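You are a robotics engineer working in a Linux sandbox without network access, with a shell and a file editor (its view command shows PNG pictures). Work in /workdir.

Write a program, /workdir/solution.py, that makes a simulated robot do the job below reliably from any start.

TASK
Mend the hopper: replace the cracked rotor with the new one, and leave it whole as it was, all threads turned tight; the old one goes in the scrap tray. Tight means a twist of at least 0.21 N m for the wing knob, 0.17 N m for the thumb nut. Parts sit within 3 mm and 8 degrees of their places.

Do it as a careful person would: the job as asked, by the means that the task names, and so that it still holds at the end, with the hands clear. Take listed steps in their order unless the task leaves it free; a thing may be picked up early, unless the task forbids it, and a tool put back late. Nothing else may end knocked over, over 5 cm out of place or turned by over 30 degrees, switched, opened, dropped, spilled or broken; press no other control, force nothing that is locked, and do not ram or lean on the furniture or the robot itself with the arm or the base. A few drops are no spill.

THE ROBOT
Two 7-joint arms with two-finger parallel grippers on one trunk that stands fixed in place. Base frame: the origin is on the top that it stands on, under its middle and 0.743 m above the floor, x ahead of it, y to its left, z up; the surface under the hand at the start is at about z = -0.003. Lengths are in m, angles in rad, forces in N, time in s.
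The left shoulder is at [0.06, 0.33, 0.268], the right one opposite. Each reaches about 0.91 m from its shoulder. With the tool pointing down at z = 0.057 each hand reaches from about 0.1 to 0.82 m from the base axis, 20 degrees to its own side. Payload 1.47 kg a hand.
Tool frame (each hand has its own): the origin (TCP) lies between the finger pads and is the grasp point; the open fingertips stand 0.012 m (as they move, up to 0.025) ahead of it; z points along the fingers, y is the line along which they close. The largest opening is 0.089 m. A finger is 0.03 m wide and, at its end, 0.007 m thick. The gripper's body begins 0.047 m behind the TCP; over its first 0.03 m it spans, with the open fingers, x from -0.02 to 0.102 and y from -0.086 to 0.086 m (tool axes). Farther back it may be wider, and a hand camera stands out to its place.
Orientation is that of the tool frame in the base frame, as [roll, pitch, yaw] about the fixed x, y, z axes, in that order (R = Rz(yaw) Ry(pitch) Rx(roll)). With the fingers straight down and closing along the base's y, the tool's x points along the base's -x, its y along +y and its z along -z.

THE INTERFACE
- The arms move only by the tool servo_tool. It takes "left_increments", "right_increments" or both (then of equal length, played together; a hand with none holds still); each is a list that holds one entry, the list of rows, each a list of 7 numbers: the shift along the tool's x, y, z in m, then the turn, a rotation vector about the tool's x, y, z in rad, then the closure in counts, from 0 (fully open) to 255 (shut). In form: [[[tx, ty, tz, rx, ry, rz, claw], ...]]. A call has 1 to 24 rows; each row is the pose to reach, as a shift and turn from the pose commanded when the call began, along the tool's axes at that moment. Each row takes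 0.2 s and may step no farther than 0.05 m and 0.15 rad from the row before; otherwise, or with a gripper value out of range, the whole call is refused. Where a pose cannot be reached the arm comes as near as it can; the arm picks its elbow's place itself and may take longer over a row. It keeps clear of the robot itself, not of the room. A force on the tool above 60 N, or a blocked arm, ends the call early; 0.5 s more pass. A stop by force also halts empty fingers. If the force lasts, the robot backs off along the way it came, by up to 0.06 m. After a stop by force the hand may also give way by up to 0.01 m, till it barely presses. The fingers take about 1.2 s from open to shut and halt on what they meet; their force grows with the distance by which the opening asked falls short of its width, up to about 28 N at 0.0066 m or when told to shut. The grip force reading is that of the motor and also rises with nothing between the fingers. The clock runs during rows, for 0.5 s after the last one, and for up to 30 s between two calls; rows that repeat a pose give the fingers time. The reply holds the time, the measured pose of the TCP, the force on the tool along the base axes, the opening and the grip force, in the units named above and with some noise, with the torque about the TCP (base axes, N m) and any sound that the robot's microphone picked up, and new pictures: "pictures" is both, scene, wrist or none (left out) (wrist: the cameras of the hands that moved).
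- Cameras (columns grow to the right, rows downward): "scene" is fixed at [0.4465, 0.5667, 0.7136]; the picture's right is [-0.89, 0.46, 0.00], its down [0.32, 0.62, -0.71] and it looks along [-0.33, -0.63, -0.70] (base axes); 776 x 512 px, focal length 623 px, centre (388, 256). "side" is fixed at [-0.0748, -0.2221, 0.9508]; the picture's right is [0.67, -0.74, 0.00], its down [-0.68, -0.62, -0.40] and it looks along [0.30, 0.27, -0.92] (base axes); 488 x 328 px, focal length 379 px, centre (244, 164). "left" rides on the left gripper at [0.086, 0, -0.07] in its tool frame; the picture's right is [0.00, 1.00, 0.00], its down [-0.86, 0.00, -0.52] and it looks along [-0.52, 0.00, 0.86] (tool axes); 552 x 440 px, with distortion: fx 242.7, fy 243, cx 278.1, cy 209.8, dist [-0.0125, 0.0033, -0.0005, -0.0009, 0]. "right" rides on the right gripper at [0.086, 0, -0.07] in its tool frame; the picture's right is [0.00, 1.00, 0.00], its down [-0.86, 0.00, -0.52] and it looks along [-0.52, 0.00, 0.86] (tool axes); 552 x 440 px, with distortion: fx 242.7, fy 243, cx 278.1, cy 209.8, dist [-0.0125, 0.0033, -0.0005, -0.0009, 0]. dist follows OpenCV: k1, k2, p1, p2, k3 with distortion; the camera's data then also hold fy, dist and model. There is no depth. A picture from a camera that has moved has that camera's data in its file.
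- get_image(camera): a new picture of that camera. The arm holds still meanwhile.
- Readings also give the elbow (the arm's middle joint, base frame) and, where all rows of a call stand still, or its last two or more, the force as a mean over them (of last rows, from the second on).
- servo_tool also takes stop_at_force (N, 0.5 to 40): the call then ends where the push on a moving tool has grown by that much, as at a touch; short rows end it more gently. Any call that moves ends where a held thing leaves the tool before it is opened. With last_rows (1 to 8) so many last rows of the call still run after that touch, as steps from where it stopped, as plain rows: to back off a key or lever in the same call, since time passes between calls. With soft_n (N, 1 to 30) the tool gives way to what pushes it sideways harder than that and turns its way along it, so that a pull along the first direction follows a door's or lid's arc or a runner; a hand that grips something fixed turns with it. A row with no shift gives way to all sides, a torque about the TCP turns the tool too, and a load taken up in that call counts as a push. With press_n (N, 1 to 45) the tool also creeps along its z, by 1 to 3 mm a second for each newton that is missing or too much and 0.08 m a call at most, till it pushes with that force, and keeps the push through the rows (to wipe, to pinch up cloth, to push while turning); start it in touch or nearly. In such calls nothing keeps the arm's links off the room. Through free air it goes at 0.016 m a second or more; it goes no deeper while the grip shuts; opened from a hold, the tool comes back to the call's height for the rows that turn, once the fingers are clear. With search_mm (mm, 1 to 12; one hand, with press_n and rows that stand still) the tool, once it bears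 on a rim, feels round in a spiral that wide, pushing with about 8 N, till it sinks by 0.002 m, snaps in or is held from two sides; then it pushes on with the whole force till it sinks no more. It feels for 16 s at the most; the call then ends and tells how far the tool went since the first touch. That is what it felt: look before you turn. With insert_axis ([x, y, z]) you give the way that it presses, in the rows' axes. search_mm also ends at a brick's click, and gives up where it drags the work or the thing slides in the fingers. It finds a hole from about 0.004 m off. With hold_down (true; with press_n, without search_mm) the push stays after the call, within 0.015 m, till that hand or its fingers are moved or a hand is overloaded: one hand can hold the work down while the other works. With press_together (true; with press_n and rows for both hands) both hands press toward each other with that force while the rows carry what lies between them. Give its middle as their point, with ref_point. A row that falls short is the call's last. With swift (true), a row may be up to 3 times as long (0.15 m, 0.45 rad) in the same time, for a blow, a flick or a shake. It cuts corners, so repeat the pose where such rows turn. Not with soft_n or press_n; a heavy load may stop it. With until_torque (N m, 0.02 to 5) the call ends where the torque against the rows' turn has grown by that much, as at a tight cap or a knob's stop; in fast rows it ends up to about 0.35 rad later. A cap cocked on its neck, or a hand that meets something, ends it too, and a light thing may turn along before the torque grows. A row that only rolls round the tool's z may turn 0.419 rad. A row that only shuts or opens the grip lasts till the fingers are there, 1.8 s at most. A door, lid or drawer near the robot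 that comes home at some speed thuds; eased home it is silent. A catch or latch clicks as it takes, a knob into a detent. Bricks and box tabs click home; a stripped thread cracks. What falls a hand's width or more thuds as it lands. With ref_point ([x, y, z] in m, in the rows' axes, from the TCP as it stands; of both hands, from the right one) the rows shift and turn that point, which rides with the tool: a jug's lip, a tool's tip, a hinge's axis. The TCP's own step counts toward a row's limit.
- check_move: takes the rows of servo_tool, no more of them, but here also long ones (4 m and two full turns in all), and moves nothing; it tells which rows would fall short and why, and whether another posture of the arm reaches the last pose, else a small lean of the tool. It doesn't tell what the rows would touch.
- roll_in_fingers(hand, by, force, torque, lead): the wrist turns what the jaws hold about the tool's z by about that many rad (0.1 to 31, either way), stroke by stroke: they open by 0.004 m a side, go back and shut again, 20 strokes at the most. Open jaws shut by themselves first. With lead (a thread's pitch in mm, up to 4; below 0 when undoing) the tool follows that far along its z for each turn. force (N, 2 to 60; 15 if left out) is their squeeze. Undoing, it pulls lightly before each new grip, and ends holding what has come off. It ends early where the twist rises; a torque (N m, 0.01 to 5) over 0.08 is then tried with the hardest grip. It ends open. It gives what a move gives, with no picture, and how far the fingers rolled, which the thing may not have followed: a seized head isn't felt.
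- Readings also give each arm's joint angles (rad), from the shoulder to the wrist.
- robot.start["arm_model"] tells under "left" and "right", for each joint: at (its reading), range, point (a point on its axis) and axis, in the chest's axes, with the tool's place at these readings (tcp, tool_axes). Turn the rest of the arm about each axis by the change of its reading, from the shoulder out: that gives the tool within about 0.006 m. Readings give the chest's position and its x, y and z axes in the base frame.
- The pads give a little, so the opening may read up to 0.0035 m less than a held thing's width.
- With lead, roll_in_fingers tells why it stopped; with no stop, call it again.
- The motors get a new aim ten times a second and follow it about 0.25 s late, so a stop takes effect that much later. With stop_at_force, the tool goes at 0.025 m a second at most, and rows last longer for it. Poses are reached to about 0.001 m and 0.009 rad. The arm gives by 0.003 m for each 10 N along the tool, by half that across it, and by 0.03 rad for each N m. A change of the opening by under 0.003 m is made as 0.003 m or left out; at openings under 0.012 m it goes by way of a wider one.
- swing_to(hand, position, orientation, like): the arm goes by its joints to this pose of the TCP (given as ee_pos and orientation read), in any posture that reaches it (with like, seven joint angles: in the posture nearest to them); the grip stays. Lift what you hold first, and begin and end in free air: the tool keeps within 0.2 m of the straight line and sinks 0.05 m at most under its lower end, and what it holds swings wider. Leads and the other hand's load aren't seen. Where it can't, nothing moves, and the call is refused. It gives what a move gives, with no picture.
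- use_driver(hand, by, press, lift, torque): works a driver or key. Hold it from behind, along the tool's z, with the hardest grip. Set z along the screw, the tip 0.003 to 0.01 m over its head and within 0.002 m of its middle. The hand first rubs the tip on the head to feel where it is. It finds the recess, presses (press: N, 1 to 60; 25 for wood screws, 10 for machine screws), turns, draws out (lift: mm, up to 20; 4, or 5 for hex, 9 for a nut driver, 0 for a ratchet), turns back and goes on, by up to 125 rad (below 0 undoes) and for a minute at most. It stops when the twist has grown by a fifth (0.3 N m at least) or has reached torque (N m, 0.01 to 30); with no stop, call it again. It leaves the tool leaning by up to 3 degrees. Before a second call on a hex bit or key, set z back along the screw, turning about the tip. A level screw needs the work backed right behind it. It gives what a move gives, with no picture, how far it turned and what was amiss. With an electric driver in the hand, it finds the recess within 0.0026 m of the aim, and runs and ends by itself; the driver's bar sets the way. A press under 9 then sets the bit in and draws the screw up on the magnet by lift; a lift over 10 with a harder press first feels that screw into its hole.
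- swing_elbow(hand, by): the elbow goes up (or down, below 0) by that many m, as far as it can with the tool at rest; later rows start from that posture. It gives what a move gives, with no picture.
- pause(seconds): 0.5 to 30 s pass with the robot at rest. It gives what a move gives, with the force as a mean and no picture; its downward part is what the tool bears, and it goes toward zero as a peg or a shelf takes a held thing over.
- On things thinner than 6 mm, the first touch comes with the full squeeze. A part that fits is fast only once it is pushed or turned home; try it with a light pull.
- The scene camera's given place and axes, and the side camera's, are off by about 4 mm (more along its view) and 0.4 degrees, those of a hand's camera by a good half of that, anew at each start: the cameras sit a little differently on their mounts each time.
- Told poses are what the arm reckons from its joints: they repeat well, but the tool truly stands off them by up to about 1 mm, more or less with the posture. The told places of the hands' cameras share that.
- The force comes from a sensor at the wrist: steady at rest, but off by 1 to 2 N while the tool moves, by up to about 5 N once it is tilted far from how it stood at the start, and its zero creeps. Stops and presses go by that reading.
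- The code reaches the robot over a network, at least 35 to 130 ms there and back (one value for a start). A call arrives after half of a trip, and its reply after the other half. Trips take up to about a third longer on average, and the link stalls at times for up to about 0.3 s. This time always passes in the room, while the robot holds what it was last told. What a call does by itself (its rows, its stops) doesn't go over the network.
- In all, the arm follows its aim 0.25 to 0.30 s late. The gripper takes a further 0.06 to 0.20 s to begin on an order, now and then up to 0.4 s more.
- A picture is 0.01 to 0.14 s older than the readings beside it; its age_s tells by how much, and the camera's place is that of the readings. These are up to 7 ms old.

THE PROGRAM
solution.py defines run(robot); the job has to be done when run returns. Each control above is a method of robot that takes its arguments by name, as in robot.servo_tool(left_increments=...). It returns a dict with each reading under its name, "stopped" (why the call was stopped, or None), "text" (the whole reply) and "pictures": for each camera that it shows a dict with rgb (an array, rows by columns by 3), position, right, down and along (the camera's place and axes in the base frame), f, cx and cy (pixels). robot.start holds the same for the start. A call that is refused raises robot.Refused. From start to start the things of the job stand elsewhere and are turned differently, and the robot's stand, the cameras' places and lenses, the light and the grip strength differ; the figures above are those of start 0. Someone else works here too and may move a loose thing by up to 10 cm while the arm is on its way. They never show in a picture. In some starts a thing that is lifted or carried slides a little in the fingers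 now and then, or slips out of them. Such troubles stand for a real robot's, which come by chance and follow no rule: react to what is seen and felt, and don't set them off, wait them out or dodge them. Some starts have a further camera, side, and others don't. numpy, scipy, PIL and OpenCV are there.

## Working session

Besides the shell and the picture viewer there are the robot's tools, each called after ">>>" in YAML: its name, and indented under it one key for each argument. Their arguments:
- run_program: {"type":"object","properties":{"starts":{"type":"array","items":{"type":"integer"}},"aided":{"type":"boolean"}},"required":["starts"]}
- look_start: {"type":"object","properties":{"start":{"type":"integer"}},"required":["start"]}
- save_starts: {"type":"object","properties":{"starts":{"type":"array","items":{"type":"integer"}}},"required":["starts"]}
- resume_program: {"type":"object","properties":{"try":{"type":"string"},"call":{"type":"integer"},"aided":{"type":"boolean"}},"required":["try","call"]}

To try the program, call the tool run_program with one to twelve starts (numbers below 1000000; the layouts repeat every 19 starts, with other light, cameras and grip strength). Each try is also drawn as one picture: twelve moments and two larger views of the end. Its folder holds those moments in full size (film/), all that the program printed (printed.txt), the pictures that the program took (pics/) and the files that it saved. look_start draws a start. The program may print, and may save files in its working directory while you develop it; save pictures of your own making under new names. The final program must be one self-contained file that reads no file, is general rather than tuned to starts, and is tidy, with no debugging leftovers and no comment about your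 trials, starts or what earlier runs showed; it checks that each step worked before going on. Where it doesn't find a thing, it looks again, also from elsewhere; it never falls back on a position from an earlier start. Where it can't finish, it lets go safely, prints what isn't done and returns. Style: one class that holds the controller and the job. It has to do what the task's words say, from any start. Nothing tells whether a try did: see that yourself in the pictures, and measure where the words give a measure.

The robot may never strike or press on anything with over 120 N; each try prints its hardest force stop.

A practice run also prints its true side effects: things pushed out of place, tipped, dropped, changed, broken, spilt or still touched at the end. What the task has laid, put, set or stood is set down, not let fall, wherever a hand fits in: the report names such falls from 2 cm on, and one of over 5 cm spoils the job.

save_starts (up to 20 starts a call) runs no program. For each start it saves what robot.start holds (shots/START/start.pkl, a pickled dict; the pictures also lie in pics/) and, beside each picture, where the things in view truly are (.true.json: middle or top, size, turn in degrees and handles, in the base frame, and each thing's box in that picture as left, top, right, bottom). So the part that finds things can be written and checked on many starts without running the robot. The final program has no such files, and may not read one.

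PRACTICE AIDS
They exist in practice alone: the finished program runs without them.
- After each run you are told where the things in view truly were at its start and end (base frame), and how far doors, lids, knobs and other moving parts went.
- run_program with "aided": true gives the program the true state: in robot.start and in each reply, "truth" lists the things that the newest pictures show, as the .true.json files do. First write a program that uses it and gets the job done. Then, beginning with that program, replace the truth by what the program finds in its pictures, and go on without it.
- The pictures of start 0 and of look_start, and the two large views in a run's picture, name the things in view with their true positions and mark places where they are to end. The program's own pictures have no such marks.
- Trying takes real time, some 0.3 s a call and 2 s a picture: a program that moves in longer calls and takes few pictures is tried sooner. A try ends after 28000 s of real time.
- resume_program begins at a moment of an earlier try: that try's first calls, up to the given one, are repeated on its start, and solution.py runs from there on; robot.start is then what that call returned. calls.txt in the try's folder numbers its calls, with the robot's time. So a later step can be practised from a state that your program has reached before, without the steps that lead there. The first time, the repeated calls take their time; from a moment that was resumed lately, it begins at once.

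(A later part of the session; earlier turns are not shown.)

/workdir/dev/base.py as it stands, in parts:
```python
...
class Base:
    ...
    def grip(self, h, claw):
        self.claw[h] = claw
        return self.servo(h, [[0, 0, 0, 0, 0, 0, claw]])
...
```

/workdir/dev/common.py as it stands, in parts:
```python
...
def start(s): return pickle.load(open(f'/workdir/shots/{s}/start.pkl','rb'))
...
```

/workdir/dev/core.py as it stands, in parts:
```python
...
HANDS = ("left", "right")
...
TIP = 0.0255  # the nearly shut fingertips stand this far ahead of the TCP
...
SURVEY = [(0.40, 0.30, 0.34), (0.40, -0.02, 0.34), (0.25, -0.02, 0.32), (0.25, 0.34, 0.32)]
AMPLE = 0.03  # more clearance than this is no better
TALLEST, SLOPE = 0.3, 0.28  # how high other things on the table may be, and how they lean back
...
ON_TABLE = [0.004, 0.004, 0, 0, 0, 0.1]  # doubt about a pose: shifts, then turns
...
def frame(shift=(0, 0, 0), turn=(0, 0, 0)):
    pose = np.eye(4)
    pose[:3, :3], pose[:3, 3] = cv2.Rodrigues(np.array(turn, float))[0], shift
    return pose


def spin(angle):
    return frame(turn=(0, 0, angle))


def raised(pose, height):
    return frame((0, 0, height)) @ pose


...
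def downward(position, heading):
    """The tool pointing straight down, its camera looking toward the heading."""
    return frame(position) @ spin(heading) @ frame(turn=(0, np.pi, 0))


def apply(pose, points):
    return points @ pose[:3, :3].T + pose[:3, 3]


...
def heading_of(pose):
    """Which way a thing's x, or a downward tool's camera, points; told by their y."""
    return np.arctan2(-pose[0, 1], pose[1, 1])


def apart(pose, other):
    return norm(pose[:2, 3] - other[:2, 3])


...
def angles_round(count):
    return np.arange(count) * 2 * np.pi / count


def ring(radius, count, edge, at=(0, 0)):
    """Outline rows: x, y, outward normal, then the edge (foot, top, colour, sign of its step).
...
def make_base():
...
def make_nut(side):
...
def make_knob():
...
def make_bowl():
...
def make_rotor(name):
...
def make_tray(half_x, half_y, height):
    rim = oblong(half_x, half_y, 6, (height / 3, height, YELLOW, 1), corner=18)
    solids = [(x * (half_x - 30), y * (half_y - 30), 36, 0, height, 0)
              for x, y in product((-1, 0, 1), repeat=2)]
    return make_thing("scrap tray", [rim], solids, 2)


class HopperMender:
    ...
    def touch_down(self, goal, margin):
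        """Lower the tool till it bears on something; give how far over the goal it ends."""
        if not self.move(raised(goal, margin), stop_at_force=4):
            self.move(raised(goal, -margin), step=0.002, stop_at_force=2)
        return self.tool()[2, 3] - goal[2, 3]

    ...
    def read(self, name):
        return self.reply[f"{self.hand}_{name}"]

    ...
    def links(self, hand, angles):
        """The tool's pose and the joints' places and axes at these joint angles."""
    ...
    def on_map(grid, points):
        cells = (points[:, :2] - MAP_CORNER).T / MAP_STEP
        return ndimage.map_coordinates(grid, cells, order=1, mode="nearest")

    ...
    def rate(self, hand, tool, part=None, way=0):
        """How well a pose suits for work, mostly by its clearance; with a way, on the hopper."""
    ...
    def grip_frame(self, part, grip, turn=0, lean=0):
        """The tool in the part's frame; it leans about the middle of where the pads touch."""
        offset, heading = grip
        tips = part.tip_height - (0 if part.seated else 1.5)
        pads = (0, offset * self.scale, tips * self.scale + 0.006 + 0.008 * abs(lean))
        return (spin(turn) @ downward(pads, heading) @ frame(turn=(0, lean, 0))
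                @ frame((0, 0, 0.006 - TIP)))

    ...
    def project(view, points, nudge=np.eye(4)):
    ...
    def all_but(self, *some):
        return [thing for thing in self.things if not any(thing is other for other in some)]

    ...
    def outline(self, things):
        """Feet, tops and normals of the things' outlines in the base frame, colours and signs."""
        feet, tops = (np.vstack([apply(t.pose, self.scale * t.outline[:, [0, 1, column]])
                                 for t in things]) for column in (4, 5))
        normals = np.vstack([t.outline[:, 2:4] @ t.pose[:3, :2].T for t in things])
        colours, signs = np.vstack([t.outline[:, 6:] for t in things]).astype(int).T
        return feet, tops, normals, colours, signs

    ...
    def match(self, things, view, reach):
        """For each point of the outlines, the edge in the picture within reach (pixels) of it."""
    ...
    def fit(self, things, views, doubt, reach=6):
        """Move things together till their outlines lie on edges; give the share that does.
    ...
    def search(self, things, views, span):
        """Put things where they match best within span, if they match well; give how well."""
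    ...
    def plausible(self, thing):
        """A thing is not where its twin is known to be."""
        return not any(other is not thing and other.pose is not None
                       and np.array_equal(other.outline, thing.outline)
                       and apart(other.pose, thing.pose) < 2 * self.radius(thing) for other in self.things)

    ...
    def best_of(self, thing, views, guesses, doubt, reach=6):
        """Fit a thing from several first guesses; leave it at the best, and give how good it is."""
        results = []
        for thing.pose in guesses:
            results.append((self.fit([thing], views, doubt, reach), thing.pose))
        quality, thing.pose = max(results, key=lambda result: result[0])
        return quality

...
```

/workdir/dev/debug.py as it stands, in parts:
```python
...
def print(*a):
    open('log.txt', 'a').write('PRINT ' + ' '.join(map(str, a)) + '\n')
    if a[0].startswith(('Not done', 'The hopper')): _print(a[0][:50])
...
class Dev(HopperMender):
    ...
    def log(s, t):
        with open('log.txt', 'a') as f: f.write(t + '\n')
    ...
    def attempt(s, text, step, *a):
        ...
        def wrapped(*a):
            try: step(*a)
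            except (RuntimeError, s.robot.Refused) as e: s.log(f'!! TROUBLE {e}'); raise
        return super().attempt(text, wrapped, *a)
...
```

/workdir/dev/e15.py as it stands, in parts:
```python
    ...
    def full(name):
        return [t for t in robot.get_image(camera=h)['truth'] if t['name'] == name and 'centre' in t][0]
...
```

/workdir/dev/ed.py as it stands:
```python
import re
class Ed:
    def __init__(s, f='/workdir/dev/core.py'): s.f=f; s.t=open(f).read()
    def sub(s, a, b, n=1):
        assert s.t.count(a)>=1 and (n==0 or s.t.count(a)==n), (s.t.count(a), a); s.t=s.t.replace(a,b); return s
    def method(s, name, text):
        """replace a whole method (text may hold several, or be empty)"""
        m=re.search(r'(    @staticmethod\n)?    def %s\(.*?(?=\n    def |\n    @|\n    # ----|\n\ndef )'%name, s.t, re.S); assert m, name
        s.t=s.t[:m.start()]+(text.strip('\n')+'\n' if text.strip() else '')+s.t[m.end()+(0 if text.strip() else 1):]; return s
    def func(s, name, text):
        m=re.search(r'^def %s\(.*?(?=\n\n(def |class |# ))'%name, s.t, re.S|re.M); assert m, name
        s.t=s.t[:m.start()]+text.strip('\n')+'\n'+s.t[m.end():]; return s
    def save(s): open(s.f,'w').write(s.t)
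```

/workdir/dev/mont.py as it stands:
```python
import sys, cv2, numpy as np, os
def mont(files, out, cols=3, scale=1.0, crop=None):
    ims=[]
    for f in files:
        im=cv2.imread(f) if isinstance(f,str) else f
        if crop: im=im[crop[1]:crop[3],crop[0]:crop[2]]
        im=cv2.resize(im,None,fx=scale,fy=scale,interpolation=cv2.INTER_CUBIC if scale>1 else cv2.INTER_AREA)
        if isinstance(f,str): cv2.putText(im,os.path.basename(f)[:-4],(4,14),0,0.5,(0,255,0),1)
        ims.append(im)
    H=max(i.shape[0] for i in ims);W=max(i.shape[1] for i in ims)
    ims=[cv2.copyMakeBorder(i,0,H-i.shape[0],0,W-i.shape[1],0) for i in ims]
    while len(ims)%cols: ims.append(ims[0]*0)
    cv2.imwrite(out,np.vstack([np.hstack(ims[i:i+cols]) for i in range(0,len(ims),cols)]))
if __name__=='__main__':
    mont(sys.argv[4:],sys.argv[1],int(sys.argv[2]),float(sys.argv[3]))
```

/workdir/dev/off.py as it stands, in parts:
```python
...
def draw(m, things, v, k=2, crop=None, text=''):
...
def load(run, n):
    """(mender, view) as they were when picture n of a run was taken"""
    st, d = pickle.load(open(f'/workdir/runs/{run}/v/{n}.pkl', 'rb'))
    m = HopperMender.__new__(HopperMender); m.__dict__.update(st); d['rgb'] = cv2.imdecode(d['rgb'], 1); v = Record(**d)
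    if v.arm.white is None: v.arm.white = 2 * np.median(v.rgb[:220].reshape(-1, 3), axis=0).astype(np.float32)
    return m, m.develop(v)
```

```bash
cd /workdir; cp dev/core.py dev/core_025.py; cat > dev/sm.py <<'E'
"""sm.py NNN : compact summary of a batch"""
import sys,glob,re
for f in sorted(glob.glob(f'/workdir/runs/{sys.argv[1]}*/log.txt'),key=lambda f:int(re.findall(r'start(\d+)',f)[0])):
    L=open(f).read().split('\n'); out=[]; n=0
    for l in L:
        k=re.match(r'  #(\d+)',l); n=k[1] if k else n
        if l.startswith('!! TROUBLE'): out.append(l[11:].replace('the ','')[:38])
        elif 'heard' in l: out.append(f'#{n} '+l.split('heard')[1][:12])
        elif 'refused' in l or 'out of reach,' in l or 'Error' in l or l.startswith('DROP'): out.append(f'#{n} '+l.split('!!')[-1][:60])
        elif l.startswith('END') and l!='END []': out.append(l)
        k=re.search(r'(v\d+) held (.*) err (\S+) (\S+)d tilt (\S+) slid (\[.*\]) (.*)',l)
        if k and (max(map(abs,eval(k[3])))>1.9 or max(map(abs,eval(k[6])))>2.5): out.append(' '.join(k.groups()).replace(', ',','))
    o=[]
    for x in out:
        if o and o[-1][0]==x: o[-1][1]+=1
        else: o.append([x,1])
    tw=[l.split()[1:] for l in L if l.startswith(' twists')]; tw=[t for t in tw if max(map(int,t[-6:]))>8]
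    print(re.findall(r'start(\d+)',f)[0]+':','; '.join(x+(f' x{c}' if c>1 else '') for x,c in o[:14]))
    if len(sys.argv)>2: print('    low',' '.join(l.split()[1] for l in L if l.startswith(' lower'))[:150],'| tw',' / '.join(f'({len(t)}) '+' '.join(t[-5:]) for t in tw))
E
python dev/sm.py 025 1; grep -B7 -A1 -m1 'TROUBLE' runs/025_start14/log.txt | cut -c1-130; grep -B9 -m1 'slipped' runs/025_start15/log.txt | cut -c1-150
```

```text
3: 
    low 17.1 0.7 15.1 3.0 0.8 0.6 | tw (12) 20 18 23 24 49 / (1) 42 / (2) 19 36
4: 
    low 0.2 2.2 0.2 0.3 -0.5 -0.2 | tw (12) 24 23 22 21 40 / (2) 28 39 / (1) 40
5: v17 thumb nut [-0.0,-0.2,-2.7] 0.4 0/0 [0.0,0.0,0.0] q0.51/0.57/12
    low 20.3 2.7 0.8 1.4 3.3 0.8 3.8 0.7 | tw (23) 25 28 13 22 27 / (3) 18 22 37 / (3) 16 17 37
6: 
    low 20.4 -0.1 0.0 0.6 3.5 3.1 3.6 -0.3 | tw (27) 11 13 16 32 54 / (5) 16 19 26 23 33 / (2) 26 35
7: v31 new rotor [-0.8,1.0,3.3] 2.3 0/18 [0.0,0.0,0.0] q0.19/0.34/56; something is in way of new rotor; v32 new rotor [0.3,0.7,0.5] -0.1 7/7 [1.5,0.5,3.5] q0.17/0.74/56; bowl has moved
    low 20.7 2.0 2.7 -0.1 -0.6 3.7 3.8 0.1 3.0 0.1 | tw (27) 16 15 22 30 49 / (8) 6 13 28 27 31 / (10) 14 12 9 22 34
8: v10 thumb nut [0.1,-2.4,-1.1] -0.4 0/0 [-0.9,-0.0,-0.0] q0.82/0.85/12; #339  ['left hand out of reach,approached as far as the arm can: ; arm fell short
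    low 20.8 0.5 0.1 3.7 -0.5 3.5 2.5 3.5 3.0 3.4 3.5 0.2 | tw (11) 20 20 20 21 34 / (2) 31 35 / (2) 31 34
10: 
    low 18.8 0.2 0.1 0.6 0.4 | tw (24) 9 8 8 31 59 / (14) 13 18 23 25 34 / (10) 7 9 5 18 26
11: wing knob is not between fingers
    low 19.3 0.4 12.2 1.6 2.8 3.5 3.6 0.4 2.1 2.1 2.0 2.0 1.2 2.0 1.9 2.0 2.0 -1.0 | tw (8) 17 17 17 31 34 / (8) 13 19 23 25 35 / (9) 28 21 29 29 38
12: v10 thumb nut [0.2,0.3,2.0] -0.1 0/0 [0.2,0.2,0.0] q0.71/0.88/12; v40 bowl [0.3,0.1,0.8] 0.6 0/1 [0.8,0.3,3.4] q0.34/0.89/56
    low 13.0 -0.9 0.5 3.5 3.4 -0.9 4.4 3.9 4.9 -0.2 | tw (25) 22 16 24 30 63 / (1) 38 / (4) 24 23 30 26
13: 
    low 21.2 0.4 0.2 1.6 2.7 3.7 0.4 0.8 | tw (17) 30 23 27 26 25 / (3) 32 27 36 / (10) 24 16 17 20 21
14: new rotor is not to be seen x6
    low  | tw 
15: thumb nut slipped out of fingers; thumb nut has moved; fingers met something over thumb nut x4; END [('thumb nut', [0.126, 0.083, 0.014], 180), ('thumb nut', [0.126, 0.083, 0.014], 180)]
    low  | tw 
  #324 663s swing l [399.1,-21.8,339.8] y45 F[-0.5,-0.3,0.2] Tz0.01 g43.6/0.1  
 v33 locate !! FAILED new rotor err [15.0,-371.4,-0.8] 9.6d tilt 0/0 moved 0.0 q[0.28, 0.12, 0.0, 0.04, 0.08, 0.17]
  #328 667s glide l [250.2,-19.5,341.3] y45 F[-0.2,-0.5,0.1] Tz-0.01 g43.6/0.0  
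  #329 668s glide l [250.4,-19.9,319.3] y45 F[0.0,0.2,0.2] Tz0.0 g43.6/0.1  
 v34 locate !! FAILED new rotor err [15.0,-371.4,-0.8] 9.6d tilt 0/0 moved 0.0 q[0.32, 0.0, 0.13, 0.11, 0.13, 0.04]
  #332 671s swing l [250.0,340.3,320.4] y90 F[-0.4,-0.1,0.2] Tz0.01 g43.6/0.0  
 v35 locate !! FAILED new rotor err [15.0,-371.4,-0.8] 9.6d tilt 0/0 moved 0.0 q[0.0, 0.17, 0.32, 0.26, 0.32, 0.28]
!! TROUBLE the new rotor is not to be seen
PRINT Trying to fit the new rotor: the new rotor is not to be seen
  #168 424s is_fast l [146.6,51.4,90.2] y-137 F[0.1,-0.5,1.4] Tz-0.01 g23.2/18.0  
  #169 424s is_fast l [146.6,51.3,90.2] y-137 F[0.4,-0.5,0.8] Tz0.0 g23.2/17.3  
  #170 425s is_fast l [146.4,51.4,91.0] y-137 F[0.2,-0.5,0.6] Tz-0.01 g23.2/17.6  
  #171 426s is_fast l [146.4,51.3,91.0] y-137 F[0.2,-0.4,0.8] Tz0.0 g23.2/17.8  
  #172 427s is_fast l [146.6,51.4,92.2] y-137 F[0.2,-0.3,0.8] Tz-0.01 g23.2/17.5  
  #173 428s is_fast l [146.5,51.1,92.7] y-137 F[0.2,-0.3,0.2] Tz-0.01 g23.2/17.8  
  #174 429s set_gap l [146.5,51.1,92.6] y-137 F[0.1,-0.5,0.4] Tz-0.01 g23.2/27.7  
  #175 430s take l [146.3,51.6,112.9] y-137 F[0.1,-0.4,0.3] Tz-0.01 g23.2/27.9  
  #176 432s take l [146.0,51.5,124.6] y-137 F[0.2,-0.3,0.6] Tz-0.02 g2.8/1.6 SR 2: the held thing left the tool 
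!! TROUBLE the thumb nut slipped out of the fingers
```

```bash
cd /workdir; grep -A22 -m1 'slipped' runs/025_start15/log.txt | grep '^ v' | cut -c1-120; grep -B12 -A3 -m1 '^ v31 held' runs/025_start7/log.txt | cut -c1-120 | grep -v settle; grep -B5 -A3 -m1 'out of reach,' runs/025_start8/log.txt | cut -c1-250; cd dev; python - <<'E'
from off import *
ims=[]
for r,n,c,k in (('025_start15',15,(228,170,328,260),4.2),('025_start15',16,(228,170,328,260),4.2),('025_start7',30,(0,0,552,440),.85),('025_start7',31,(130,130,430,400),1.4),('025_start5',17,(228,222,328,312),4.2),('025_start12',10,(228,222,328,312),4.2)):
    m,v=load(r,n); ims.append(draw(m,[m.held] if m.held else [],v,k,c,f'{r} {n}'))
mont(ims,'/tmp/m.png',3)
E
```

```text
 v14 locate thumb nut err [0.7,0.2,-6.8] -0.0d tilt 0/180 moved 37.1 q[0.0, 0.68, 0.0, 0.0, 0.0, 0.05]
 v15 locate thumb nut err [0.7,-1.2,-6.8] -0.0d tilt 0/180 moved 1.3 q[0.77]
  #332 726s swing l [185.5,371.8,141.5] y-173 F[-0.3,-0.2,0.1] Tz-0.02 g45.6/0.1  
  #333 727s swing l [186.4,372.0,94.8] y-173 F[-0.4,-0.1,0.0] Tz-0.01 g45.6/0.1  
 v29 locate new rotor err [-0.2,-0.4,-0.3] 0.2d tilt 0/0 moved 0.5 q[0.91]
  #337 731s reach_for l [185.9,371.9,61.0] y-173 F[-0.4,-0.3,-0.1] Tz-0.02 g45.6/0.0  
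  #338 733s reach_for l [185.9,371.9,25.0] y-173 F[-0.3,-0.1,0.0] Tz-0.02 g45.6/0.1  
 v30 locate new rotor err [-0.6,-0.3,-0.3] 0.3d tilt 0/0 moved 0.4 q[0.77]
  #341 735s set_gap l [186.5,371.8,25.9] y-173 F[0.2,-0.3,2.3] Tz-0.02 g28.8/27.4  
  #342 737s take l [186.4,372.3,45.4] y-173 F[-0.3,0.0,-0.3] Tz-0.01 g28.8/28.2  
  #343 738s take l [184.7,371.5,71.3] y-173 F[-1.3,-2.5,-10.3] Tz0.03 g28.8/27.7  
  #345 740s glide l [186.4,372.1,92.1] y-173 F[-0.5,-0.1,-0.3] Tz0.0 g28.3/27.7  
  #346 745s glide l [193.0,544.2,91.2] y-30 F[-0.7,-0.2,-0.3] Tz0.03 g28.3/27.9  
  #347 746s glide l [191.6,544.1,74.3] y-30 F[-0.6,-0.2,-0.4] Tz0.04 g28.3/28.4  
 v31 held new rotor err [-0.8,1.0,3.3] 2.3d tilt 0/18 slid [0.0, 0.0, 0.0] q0.19/0.34/56
  #350 750s touch_down l [192.5,544.2,37.6] y-30 F[-0.5,0.0,-0.2] Tz0.03 g28.0/28.5  
  #351 751s touch_down l [192.6,543.8,35.4] y-30 F[-0.8,-0.1,0.1] Tz0.02 g26.0/28.1 SR 3: force 
!! TROUBLE something is in the way of the new rotor
 v28 locate scrap tray err [-1.2,-2.3,0.5] 89.5d tilt 0/0 moved 0.3 q[1.0]
== fit the new rotor (call 337)
 plan new rotor right score -30 head -32 lean 0
 plan new rotor left score 8 head 58 lean 26
  #338 737s set_gap l [213.8,-272.2,112.0] y153 F[0.5,0.1,0.1] Tz-0.01 g44.5/0.0  
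  #339 740s swing l [214.2,-271.2,374.4] y153 F[0.5,0.3,0.2] Tz-0.01 g44.5/0.1  !! ['left hand out of reach,approached as far as the arm can: row 10 (row 10: the arm is stretched; short by 0.02 m and 0.0 rad)']
!! TROUBLE the arm fell short
PRINT Trying to fit the new rotor: the arm fell short
  #340 740s set_gap l [214.4,-271.5,373.8] y153 F[0.5,0.1,0.1] Tz-0.01 g44.5/0.0  
```

View /tmp/m.png

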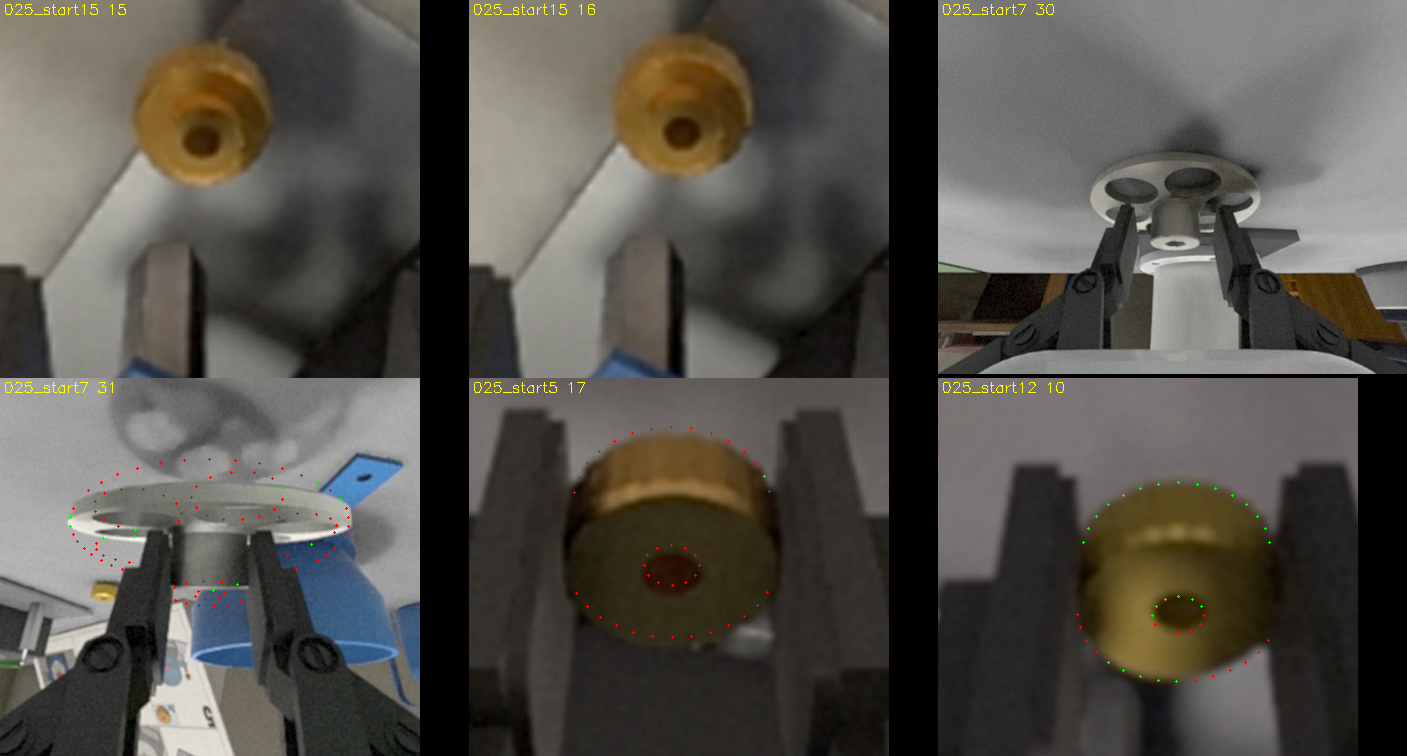

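```bash
cd /workdir/dev; python - <<'E'
from ed import Ed
import re
e=Ed()
# ---------- geometry ----------
e.t=re.sub(r"HAND_BALLS = .*?\nSURVEY", '''PAD = 0.015  # half the width of a finger
LEANS = -0.55, 1.3  # how far the hand can lean over the table, toward its camera and away from it
SURVEY''', e.t, flags=re.S)
e.sub("IN_HAND = [0.004, 0.004, 0.003, 0.08, 0.08, 0.1]","IN_HAND = [0.004, 0.004, 0.003, 0.08, 0.08, 0.1]\nFALLEN = [0.006, 0.006, 0.006, 0.25, 0.25, 0.25]")
e.func('make_thing','''
def solid(radius, foot, top, inner=-np.inf, at=(0, 0), core=(0, 0)):
    """An upright prism: what lies between two distances from an oblong core, or from a point."""
    return (*at, radius, foot, top, inner, *core, 0)


def lathed(*profile):
    """Points of a round body, from pairs of radius and height."""
    return np.vstack([ring(radius, 24, [height])[:, [0, 1, 4]] for radius, height in profile])


def hand_balls(gap):
    """The hand as balls (x, y, z, radius) in the tool frame; the first 12 are its fingertips."""
    y = 500 * gap
    half = [(x, y + 3.5, z, 4) for x in (-11, 0, 11) for z in (21.5, 10)]
    half += [(-8, y + 7.5, -7, 8), (8, y + 7.5, -7, 8), (0, y + 10, -24, 15), (0, y + 24, -40, 18),
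             (0, y / 2 + 31, -64, 20), (0, 33, -90, 24)]
    both = [(x, side * y, z, radius) for x, y, z, radius in half for side in (1, -1)]
    middle = [(0, 0, -120, 45), (0, 0, -190, 45), (80, 0, -82, 32), (60, 0, -120, 35)]
    return np.array(both + middle) / 1000


def beside(points, solids):
    """The level distances from points to the cores of solids."""
    x, y = (points[..., axis] - solids[:, axis] for axis in (0, 1))
    cos, sin = np.cos(solids[:, 8]), np.sin(solids[:, 8])
    x, y = abs(x * cos + y * sin) - solids[:, 6], abs(y * cos - x * sin) - solids[:, 7]
    return np.hypot(x.clip(min=0), y.clip(min=0)) + np.maximum(x, y).clip(max=0)


def make_thing(name, outlines, solids, symmetry, lumps=(), **more):
    """Small things also come as convex lumps (face 0), with bores in their top (1) or foot (-1)."""
    return Record(name=name, outline=np.vstack(outlines), solids=np.array(solids, float),
                  colour=int(outlines[0][0, 6]), lumps=lumps, symmetry=symmetry, pose=None,
                  seated=False, astray=False, **more)
''')
e.sub('''        [(x, y, 33, 7, 49.5, 0) for x in (-32, 32) for y in (-30, 30)]
        + [(x, 0, 7, 7, 63, 0) for x in (-95.5, 95.5)]
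        + [(x, y, 42, 0, 7, 0) for x in (-82, 82) for y in (-32, 32)] + [(0, 0, 6, 50, 81, 0)], 2)
''','''        [solid(0, 0, 6.8, core=(113.4, 63)), solid(2, 6.8, 49.4, core=(58.1, 55.9)),
         solid(5.5, 49.4, 81.2), *(solid(6, 6.8, 49.6, at=(x, 0)) for x in (-95.5, 95.5)),
         *(solid(3, 49.6, 63, at=(x, 0)) for x in (-95.5, 95.5))], 2)
''')
e.sub("        [(0, 0, 12.5, 0, 14.1, 0)], 360, seat=(95.5 * side, 0, 53.2), lead_in=3.6,\n",'''        [solid(11.7, 0, 14.1)], 360,
        [(lathed((11, 5.1), (11, 14.1)), 0), (lathed((5.7, 0), (5.7, 6)), 0),
         (lathed((2.85, 14.3)), 1), (lathed((2.85, 0)), -1)],
        seat=(95.5 * side, 0, 53.2), lead_in=3.6, middle=9.6,
''')
e.sub('''        [(0, 0, 11, 0, 18, 0), (14, 0, 6, 4, 16, 0), (-14, 0, 6, 4, 16, 0)], 2,
        seat=(0, 0, 72.7), lead_in=2.9, ''','''        [solid(10.3, 0, 18), solid(0, 3.3, 16.5, core=(19.2, 3))], 2,
        [(lathed((9.85, 0), (9.85, 16.7), (7, 18.6), (2.5, 19.7)), 0),
         (np.array([*product((-19.1, 19.1), (-3, 3), (3.5, 16.3))]), 0), (lathed((2.85, 0)), -1)],
        seat=(0, 0, 72.7), lead_in=2.9, middle=9.8, ''')
e.sub('''        [(0, 0, 61, 35, 70.2, 54), (0, 0, 56, 9, 35, 50), (0, 0, 55, 0, 9, 41.5)]
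        + [(x, 0, 14, 0, 3.6, 0) for x in (-97, -80, -63, 63, 80, 97)], 2,
        seat=(0, 0, 49.6), lead_in=13, ''','''        [solid(60, 35, 70.2, 54), solid(55, 9, 35, 50), solid(54, 0, 9, 42),
         *(solid(0, 0, 3.6, at=(x, 0), core=(27.4, 11.9)) for x in (-80, 80))], 2,
        seat=(0, 0, 49.6), lead_in=13, middle=35, ''')
e.sub("[(0, 0, 45, 0, 5.1, 0), (0, 0, 14.5, 0, 22.7, 0)], 6, seat=(0, 0, 49.6), lead_in=19,","[solid(44, 0, 5.1), solid(13.5, 0, 22.7)], 6, seat=(0, 0, 49.6), lead_in=19, middle=11,")
e.sub('''    solids = [(x * (half_x - 30), y * (half_y - 30), 36, 0, height, 0)
              for x, y in product((-1, 0, 1), repeat=2)]
    return make_thing("scrap tray", [rim], solids, 2)
''','''    core = half_x - 10, half_y - 10
    return make_thing("scrap tray", [rim], [solid(11, 0, height, 3, core=core),
                                            solid(11, 0, 4, core=core)], 2)
''')
e.sub('''def at_least(pose''','''def backed(pose, distance):
    return pose @ frame((0, 0, -distance))


def leaning(angle):
    return frame(turn=(0, angle, 0))


def at_least(pose''')
e.sub("spin(heading) @ frame(turn=(0, np.pi, 0))","spin(heading) @ leaning(np.pi)")
e.method('solids','''
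    def solids(self, things):
        """The things' solids in the base frame; those of a tilted thing are drawn round it."""
        rows = [np.empty((0, 9))]
        for thing in things:
            if thing.pose is not None:
                solids, cos, sin = self.scale * thing.solids, abs(thing.pose[2, 2]), norm(thing.pose[2, :2])
                middles = apply(thing.pose, np.c_[solids[:, :2], solids[:, 3:5].mean(axis=1)])
                half, wide = (solids[:, 4] - solids[:, 3]) / 2, solids[:, 2] + solids[:, 7]
                up, out = half * cos + wide * sin, half * sin
                rows.append(np.c_[middles[:, :2], solids[:, 2] + out, middles[:, 2] - up,
                                  middles[:, 2] + up, solids[:, 5] - out, solids[:, 6:8],
                                  np.full(len(solids), heading_of(thing.pose))])
        return np.vstack(rows)
''')
e.method('stand','''
    def stand(self):
        """The robot's mast, and then the arms' pedestals, as solids."""
        mast = [solid(0.065, -1, 0.075), solid(0.04, -1, 0.12, at=(0.055, 0)), solid(0.03, -1, 2)]
        return np.array(mast + [solid(radius, -1, top, at=arm.points[0, :2])
                                for arm in self.arms.values()
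                                for radius, top in ((0.06, 0.34), (0.085, 0.012))])
''')
e.method('gaps','''
    def gaps(self, hand, angles, opening=None, skip=()):
        """The distances from each piece of the arm, and of its load, to each obstacle.

        With an opening given, the hand is at work and its fingertips may skim what lies under them.
        """
        tool, points, _ = self.links(hand, angles)
        forearm = np.r_[np.linspace(points[3], points[5], 4), points[6:]]
        balls = hand_balls(opening or self.read("finger_gap"))
        balls = np.r_[np.c_[apply(tool, balls[:, :3]), balls[:, 3]], np.c_[forearm, [0.045] * 5]]
        tips, forearm = slice(12), slice(len(balls) - 5, len(balls))
        if self.held and not opening:
            load = apply(tool @ inv(self.grip), self.scale * self.held.outline[::2, [0, 1, 4]])
            balls = np.r_[balls, np.c_[load, np.full(len(load), 0.005)]]
        table = solid(9, -1, self.table)
        solids = np.r_[self.stand(), [table], self.solids(self.all_but(self.held, *skip))]
        out, over = beside(balls[:, None], solids), balls[:, 2:3] - solids[:, 4]
        gaps = np.max([out - solids[:, 2], solids[:, 5] - out, over, solids[:, 3] - balls[:, 2:3]], 0)
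        gaps[forearm, 3:7] = 1  # the robot itself keeps its arms off the pedestals
        if opening:
            gaps[tips][over[tips] > 0.0032] = 1
        if self.room is not None:
            heights = balls[:, 2] - self.table
            low = np.maximum(self.on_map(self.room, balls), heights - 0.015)
            tall = self.on_map(self.tall_room, balls[:, :2] - np.outer(heights, (SLOPE, 0)))
            gaps = np.c_[gaps, np.where(balls[:, 3] > 0.019, low, 1), np.maximum(tall, heights - TALLEST)]
        return gaps - balls[:, 3:]
''')
e.sub("def rate(self, hand, tool, part=None, way=0):","def rate(self, hand, tool, part=None, way=0, opening=0.045):")
e.sub('''        score = min(AMPLE, *(self.gaps(hand, np.r_[angles[:6], roll], True, skip).min()
                             for roll in rolls))
''','''        clear = min(self.gaps(hand, np.r_[angles[:6], roll], opening, skip).min() for roll in rolls)
        score = min(AMPLE, clear, 5 * clear - 0.012)
''')
e.sub('''        return (spin(turn) @ downward(pads, heading) @ frame(turn=(0, lean, 0))
                @ frame((0, 0, 0.006 - TIP)))
''','''        return backed(spin(turn) @ downward(pads, heading) @ leaning(lean), TIP - 0.006)
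''')
e.sub('''                    best = Record(score=score, hand=hand, grip=grip,
''','''                    best = Record(score=score, hand=hand, grip=grip, width=part.width * self.scale,
                                  margin=0.018,
''')
e.sub('''    def barred(self, hand, tool):''','''    def choose_pinch(self, part):
        """The best way to take a small part, however it lies, with a corner of the pads."""
        lines = [part.pose[:3, :3] @ spin(turn)[:3, 0] for turn in angles_round(min(2 * part.symmetry, 24))]
        lines = [line for line in lines if abs(line[2]) < np.abs(lines)[:, 2].min() + 0.1]
        lines += [side * part.pose[:3, 2] for side in (1, -1) if abs(part.pose[2, 2]) < 0.2]
        cloud, plans = self.cloud(part, part.pose), []
        for hand, line, lean in product(HANDS, lines, (0, 0.3, -0.3, 0.6, 0.9, 1.15)):
            side = np.copysign(1, lean)
            corner = downward((*self.middle(part)[:2], cloud[:, 2].min() + 0.001),
                              np.arctan2(-line[0], line[1])) @ frame((0.0064 * lean - 0.005 * side, 0, 0))
            tool = corner @ leaning(lean) @ frame((side * PAD, 0, -TIP))
            across = apply(inv(tool), cloud)[:, 1]
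            tool = tool @ frame((0, (across.min() + across.max()) / 2, 0))
            plan = Record(hand=hand, grip=inv(part.pose) @ tool, width=np.ptp(across), margin=0.011,
                          sweep=(0, 0), score=1)
            for pose in (tool, *(backed(tool, way) for way in (0.015, 0.035, 0.07))):
                if plan.score > -0.05:
                    score = self.rate(hand, pose, part, opening=plan.width + plan.margin)
                    plan.score = min(plan.score, score, 0.004 + 0.1 * score)
            plan.score += 0.1 * plan.width - 0.004 * self.rest(part, plan.grip)[0] - 0.002 * abs(lean)
            plans.append(plan)
        return max(plans, key=lambda plan: plan.score)

    def rest(self, part, grip):
        """How a part held like this is best laid down: quarter turns off upright, and its pose."""
        wanted = np.arctan2(grip[2, 0], -grip[2, 2])
        if abs(grip[2, 1]) < 0.5 and LEANS[0] - 0.15 < wanted < LEANS[1]:
            return 0, frame()
        options = [(abs(n), (wanted + n * np.pi / 2 - LEANS[0]) % (2 * np.pi) + LEANS[0])
                   for n in (0, 1, -1, 2)] if abs(grip[2, 1]) < 0.5 else [(1, 0)]
        quarters, lean = next(option for option in options if option[1] < LEANS[1] + 0.42)
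        tool = downward((0, 0, 0), 0) @ leaning(min(lean, LEANS[1]))
        pose = tool @ inv(grip)
        corners = apply(tool, np.array([(PAD, 0, TIP), (-PAD, 0, TIP)]))
        lowest = np.r_[corners, self.cloud(part, pose)][:, 2].min()
        return quarters, frame((*-pose[:2, 3], -lowest)) @ pose

    def barred(self, hand, tool):''')
e.method('best_turn','''
    def best_turn(self, pose, turns, grip, *work):
        """Of the ways to turn a gripped part about the plumb line, the one that suits the arm best."""
        poses = [frame(pose[:3, 3], (0, 0, turn)) @ frame(-pose[:3, 3]) @ pose for turn in turns]
        scores = [self.rate(self.hand, pose @ grip, *work) for pose in poses]
        return max(scores), poses[np.argmax(np.array(scores) > max(scores) - 0.0002)]
''')
e.method('free_spot','''
    def free_spot(self, part, grip, hands):
        """A pose for a gripped part on bare table, near by and in easy reach of these hands."""
        spots = np.mgrid[0.2:0.56:0.02, -0.34:0.62:0.02].reshape(2, -1).T
        solids = np.r_[self.stand(), self.solids(self.all_but(self.held))]
        room = (beside(spots[:, None], solids) - solids[:, 2]).min(axis=1)
        room = np.minimum(room, self.on_map(self.room, spots)) - self.radius(part)
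        cost = norm(spots - part.pose[:2, 3], axis=1) + 10 * np.maximum(0.04 - room, 0)
        for hand in hands:
            reach = norm(spots - self.arms[hand].points[0, :2], axis=1)
            cost += 10 * np.maximum(abs(reach - 0.46) - 0.2, 0)
        options, (_, rest) = [], self.rest(part, grip)
        for _ in range(25):
            spot = spots[cost.argmin()]
            score, pose = self.best_turn(frame((*spot, self.table)) @ rest, angles_round(12), grip)
            options.append((score - 0.03 * cost.min(), pose))
            if score > 0.025:
                break
            cost[norm(spots - spot, axis=1) < 0.045] = np.inf
        return max(options, key=lambda option: option[0])[1]
''')
e.sub("        if norm((self.tool() - goal)[:3, 3]) > 0.008:","        if norm((self.tool() - goal)[:3, 3]) > max(0.008, step):")
e.sub("self.arms[self.hand].free_force - self","np.median(self.arms[self.hand].weights[-3:]) - self")
e.sub('''free_force = self.read("ft_force")[2]''','''weights.append(self.read("ft_force")[2])''').sub("free_force=0","weights=[]")
e.sub("for dab in range(12):","for dab in range(20):")
e.sub("_, pose = self.best_turn(self.seat(part), part.seat_turns, part, 1)","_, pose = self.best_turn(self.seat(part), part.seat_turns, self.grip, part, 1)")
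e.sub('''        self.held, self.grip = self.knob, self.grip_frame(self.knob, self.knob.grips[0])
        goal, self.held = self.free_spot({self.hand}) @ self.grip, None
''','''        grip = downward((0, 0, TIP), 0)
        goal = self.free_spot(self.knob, grip, {self.hand}) @ grip
''').sub("self.touch_down(raised(goal, -0.004), 0.016)","self.touch_down(goal, 0.016)")
e.sub("        to_known = np.min([norm(cells - solid[:2], axis=2) - solid[2] for solid in solids], axis=0)\n","        to_known = (beside(cells[:, :, None], solids) - solids[:, 2]).min(axis=2)\n")
# ---------- seeing ----------
e.sub('''    def shift(self, things''','''    def middle(self, part):
        return apply(part.pose, self.scale * np.array([0, 0, part.middle]))

    def cloud(self, part, pose):
        clouds = [points for points, _ in part.lumps] or [part.outline[:, [0, 1, 5]]]
        return apply(pose, self.scale * np.vstack(clouds))

    def shift(self, things''')
e.method('hidden','''
    def rims(self, thing, view):
        """Rows along an upright thing's outline: point, tangent, normal, top, colour, sign."""
        feet, tops, normals, colours, signs = self.outline([thing])
        facing = (normals * (view.camera[:3, 3] - tops)).sum(axis=1, keepdims=True) * thing.pose[2, 2] > 0
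        return np.c_[np.where(facing, feet, tops), np.cross(thing.pose[:3, 2], normals), normals,
                     np.maximum(feet, tops)[:, 2], colours, signs]

    def silhouette(self, thing, view):
        """The same rows along the silhouette of a thing's lumps, however it lies."""
        sight = apply(inv(thing.pose), view.camera[:3, 3])
        rows, hulls = [], []
        for cloud, face in thing.lumps:
            if face and face * sight[2] < 0.4 * norm(sight):
                continue
            cloud = apply(thing.pose, self.scale * cloud)
            pixels = self.project(view, cloud).astype(np.float32)
            order = cv2.convexHull(pixels, returnPoints=False).ravel()
            loop = np.r_[order, order[0]]
            run = np.r_[0, np.cumsum(norm(np.diff(pixels[loop], axis=0), axis=1))]
            shares = angles_round(12 if face else 32) / (2 * np.pi)
            points, ahead = (np.transpose([np.interp((shares + more) * run[-1], run, values)
                                           for values in cloud[loop].T]) for more in (0.01, 0.011))
            normals = (points - cloud.mean(axis=0)) * (-100 if face else 100)
            rows.append(np.c_[points, 1e4 * (ahead - points), normals, points[:, 2],
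                              np.tile((thing.colour, 1, face), (len(points), 1))])
            hulls += [] if face else [pixels[order]]
        rows = np.vstack(rows)
        free = [max(cv2.pointPolygonTest(hull, pixel, True) for hull in hulls) < 0.1
                for pixel in self.project(view, rows[:, :3]).tolist()]
        return rows[free | (rows[:, -1] != 0), :-1]

    def hidden(self, points, tops, eye, but=()):
        """Which points lie behind a solid that is taller than their own edge."""
        solids = self.solids(t for t in self.all_but(*but) if t.pose is not None and not t.astray)
        slopes = (eye - points)[:, :2] / np.maximum(eye[2] - points[:, 2:], 1e-3)
        levels = np.linspace(solids[:, 3], solids[:, 4], 4)[:, None]
        rises = np.maximum(np.minimum(levels, eye[2]) - points[:, 2:], 0.002)
        out = beside(points[:, None, :2] + rises[..., None] * slopes[:, None], solids)
        return ((solids[:, 4] > tops[:, None] + 0.0025) & (out.min(axis=0) < solids[:, 2] + 0.001)
                & (out.max(axis=0) > solids[:, 5])).any(axis=1)
''')
e.sub('''        feet, tops, normals, colours, signs = self.outline(things)
        eye = view.camera[:3, 3]
        points = np.where((normals * (eye - tops)).sum(axis=1, keepdims=True) > 0, feet, tops)
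        pixels = self.project(view, points)
        along = self.project(view, points + 1e-4 * np.cross(things[0].pose[:3, 2], normals)) - pixels
''','''        rows = np.vstack([(self.silhouette if t.lumps else self.rims)(t, view) for t in things])
        points, tangents, normals = np.split(rows[:, :9], 3, axis=1)
        colours, signs = rows[:, 10:].astype(int).T
        pixels = self.project(view, points)
        along = self.project(view, points + 1e-4 * tangents) - pixels
''')
e.sub("        seen &= ~self.hidden(points, tops, eye)\n","        seen &= ~self.hidden(points, rows[:, 9], view.camera[:3, 3], [t for t in things if t.lumps])\n")
e.sub('''        best, poses = self.fit(things, views, ON_TABLE), [thing.pose for thing in things]
''','''        best = self.fit(things, views, ON_TABLE) * self.plausible(things[0])
        poses = [thing.pose for thing in things]
''')
e.sub("apart(other.pose, thing.pose) < 2 * self.radius(thing)","apart(other.pose, thing.pose) < 1.8 * self.radius(thing)")
e.save()
E
cat >> off.py <<'E'
def upgrade(m):
    """give an old state the present models"""
    new = {t.name: t for t in (make_base(), make_bowl(), make_knob(), make_nut(1), make_rotor('cracked rotor'), make_rotor('new rotor'))}
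    for t in m.things:
        n = new.get(t.name) or make_tray(*abs(t.outline[:, :2]).max(0), t.outline[0, 5])
        for k, x in n.__dict__.items():
            if k not in t.__dict__ or k in ('outline', 'solids', 'lumps', 'width', 'tip_height', 'grips'): setattr(t, k, x)
    return m
_load = load
def load(run, n):
    m, v = _load(run, n); return upgrade(m), v
E
cat > t3.py <<'E'
from off import *
import re, os
def cases(name):
    out=[]
    for f in sorted(glob.glob('/workdir/runs/025_*/log.txt')):
        for l in open(f):
            k=re.match(r' v(\d+) (held|locate) '+name,l)
            if k and '/180' not in l:
                m,v=load(f.split('/')[-2],k[1]); c=[t for t in m.things if t.name==name]
                p=min(c,key=lambda t:apart(t.pose,v.tool))
                if apart(p.pose,v.tool)>0.01 or (p.seated and name=='thumb nut'): continue
                q=m.best_of(p,[v],[p.pose@spin(a) for a in ((0,.2,-.2,.4,-.4) if name=='wing knob' else (0,))],ON_TABLE)
                if q>0.35: out.append((m,v,p,k[2]))
    return out
def nut(x): return [(lathed((x[0]-.5, x[1]),(x[0], x[1]+.5), (x[0], x[2]-.5),(x[0]-.5, x[2])), 0), (lathed((5.7, 0), (5.7, 6)), 0),(lathed((x[3], 14.1)), 1), (lathed((2.85, 0)), -1)]
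def knob(x): return [(lathed((x[0], 0), (x[0], x[1]), (7, x[2]), (2.5, 19.7)), 0),(np.array([*product((-x[3], x[3]), (-x[4], x[4]), (x[5], x[6]))]), 0), (lathed((2.85, 0)), -1)]
if __name__=='__main__':
  for name,f,x0 in (('thumb nut',nut,[11.2,4.9,14.1,2.85]),('wing knob',knob,[9.85,16.7,18.6,19.1,3,3.5,16.3])):
    C=cases(name)[::2]; x=np.array(x0,float)
    def score(x):
        qs=[]
        for m,v,p,kind in C:
            if x is not None: p.lumps=f(x)
            qs.append(m.fit([p],[v],ON_TABLE,3))
        return np.array(qs)
    t=time.time(); q=score(None); print(name,len(C),np.percentile(q,[0,10,50]).round(2),(time.time()-t)/len(C)); q=score(x)
    for st in (.4,.2):
        for i in range(len(x)):
            for s in (st,-st):
                y=x.copy(); y[i]+=s; r=score(y)
                if r.mean()>q.mean()+.002: x,q=y,r; break
    print(x.round(2),np.percentile(q,[0,10,50]).round(2))
E
python t3.py
```

```text
thumb nut 55 [0.65 0.73 0.86] 0.010825703360817649
[11.2   4.5  14.3   2.85] [0.63 0.75 0.86]
wing knob 43 [0.45 0.52 0.79] 0.010928980139798896
[10.05 16.9  19.   19.3   3.    3.3  16.3 ] [0.42 0.59 0.93]
```

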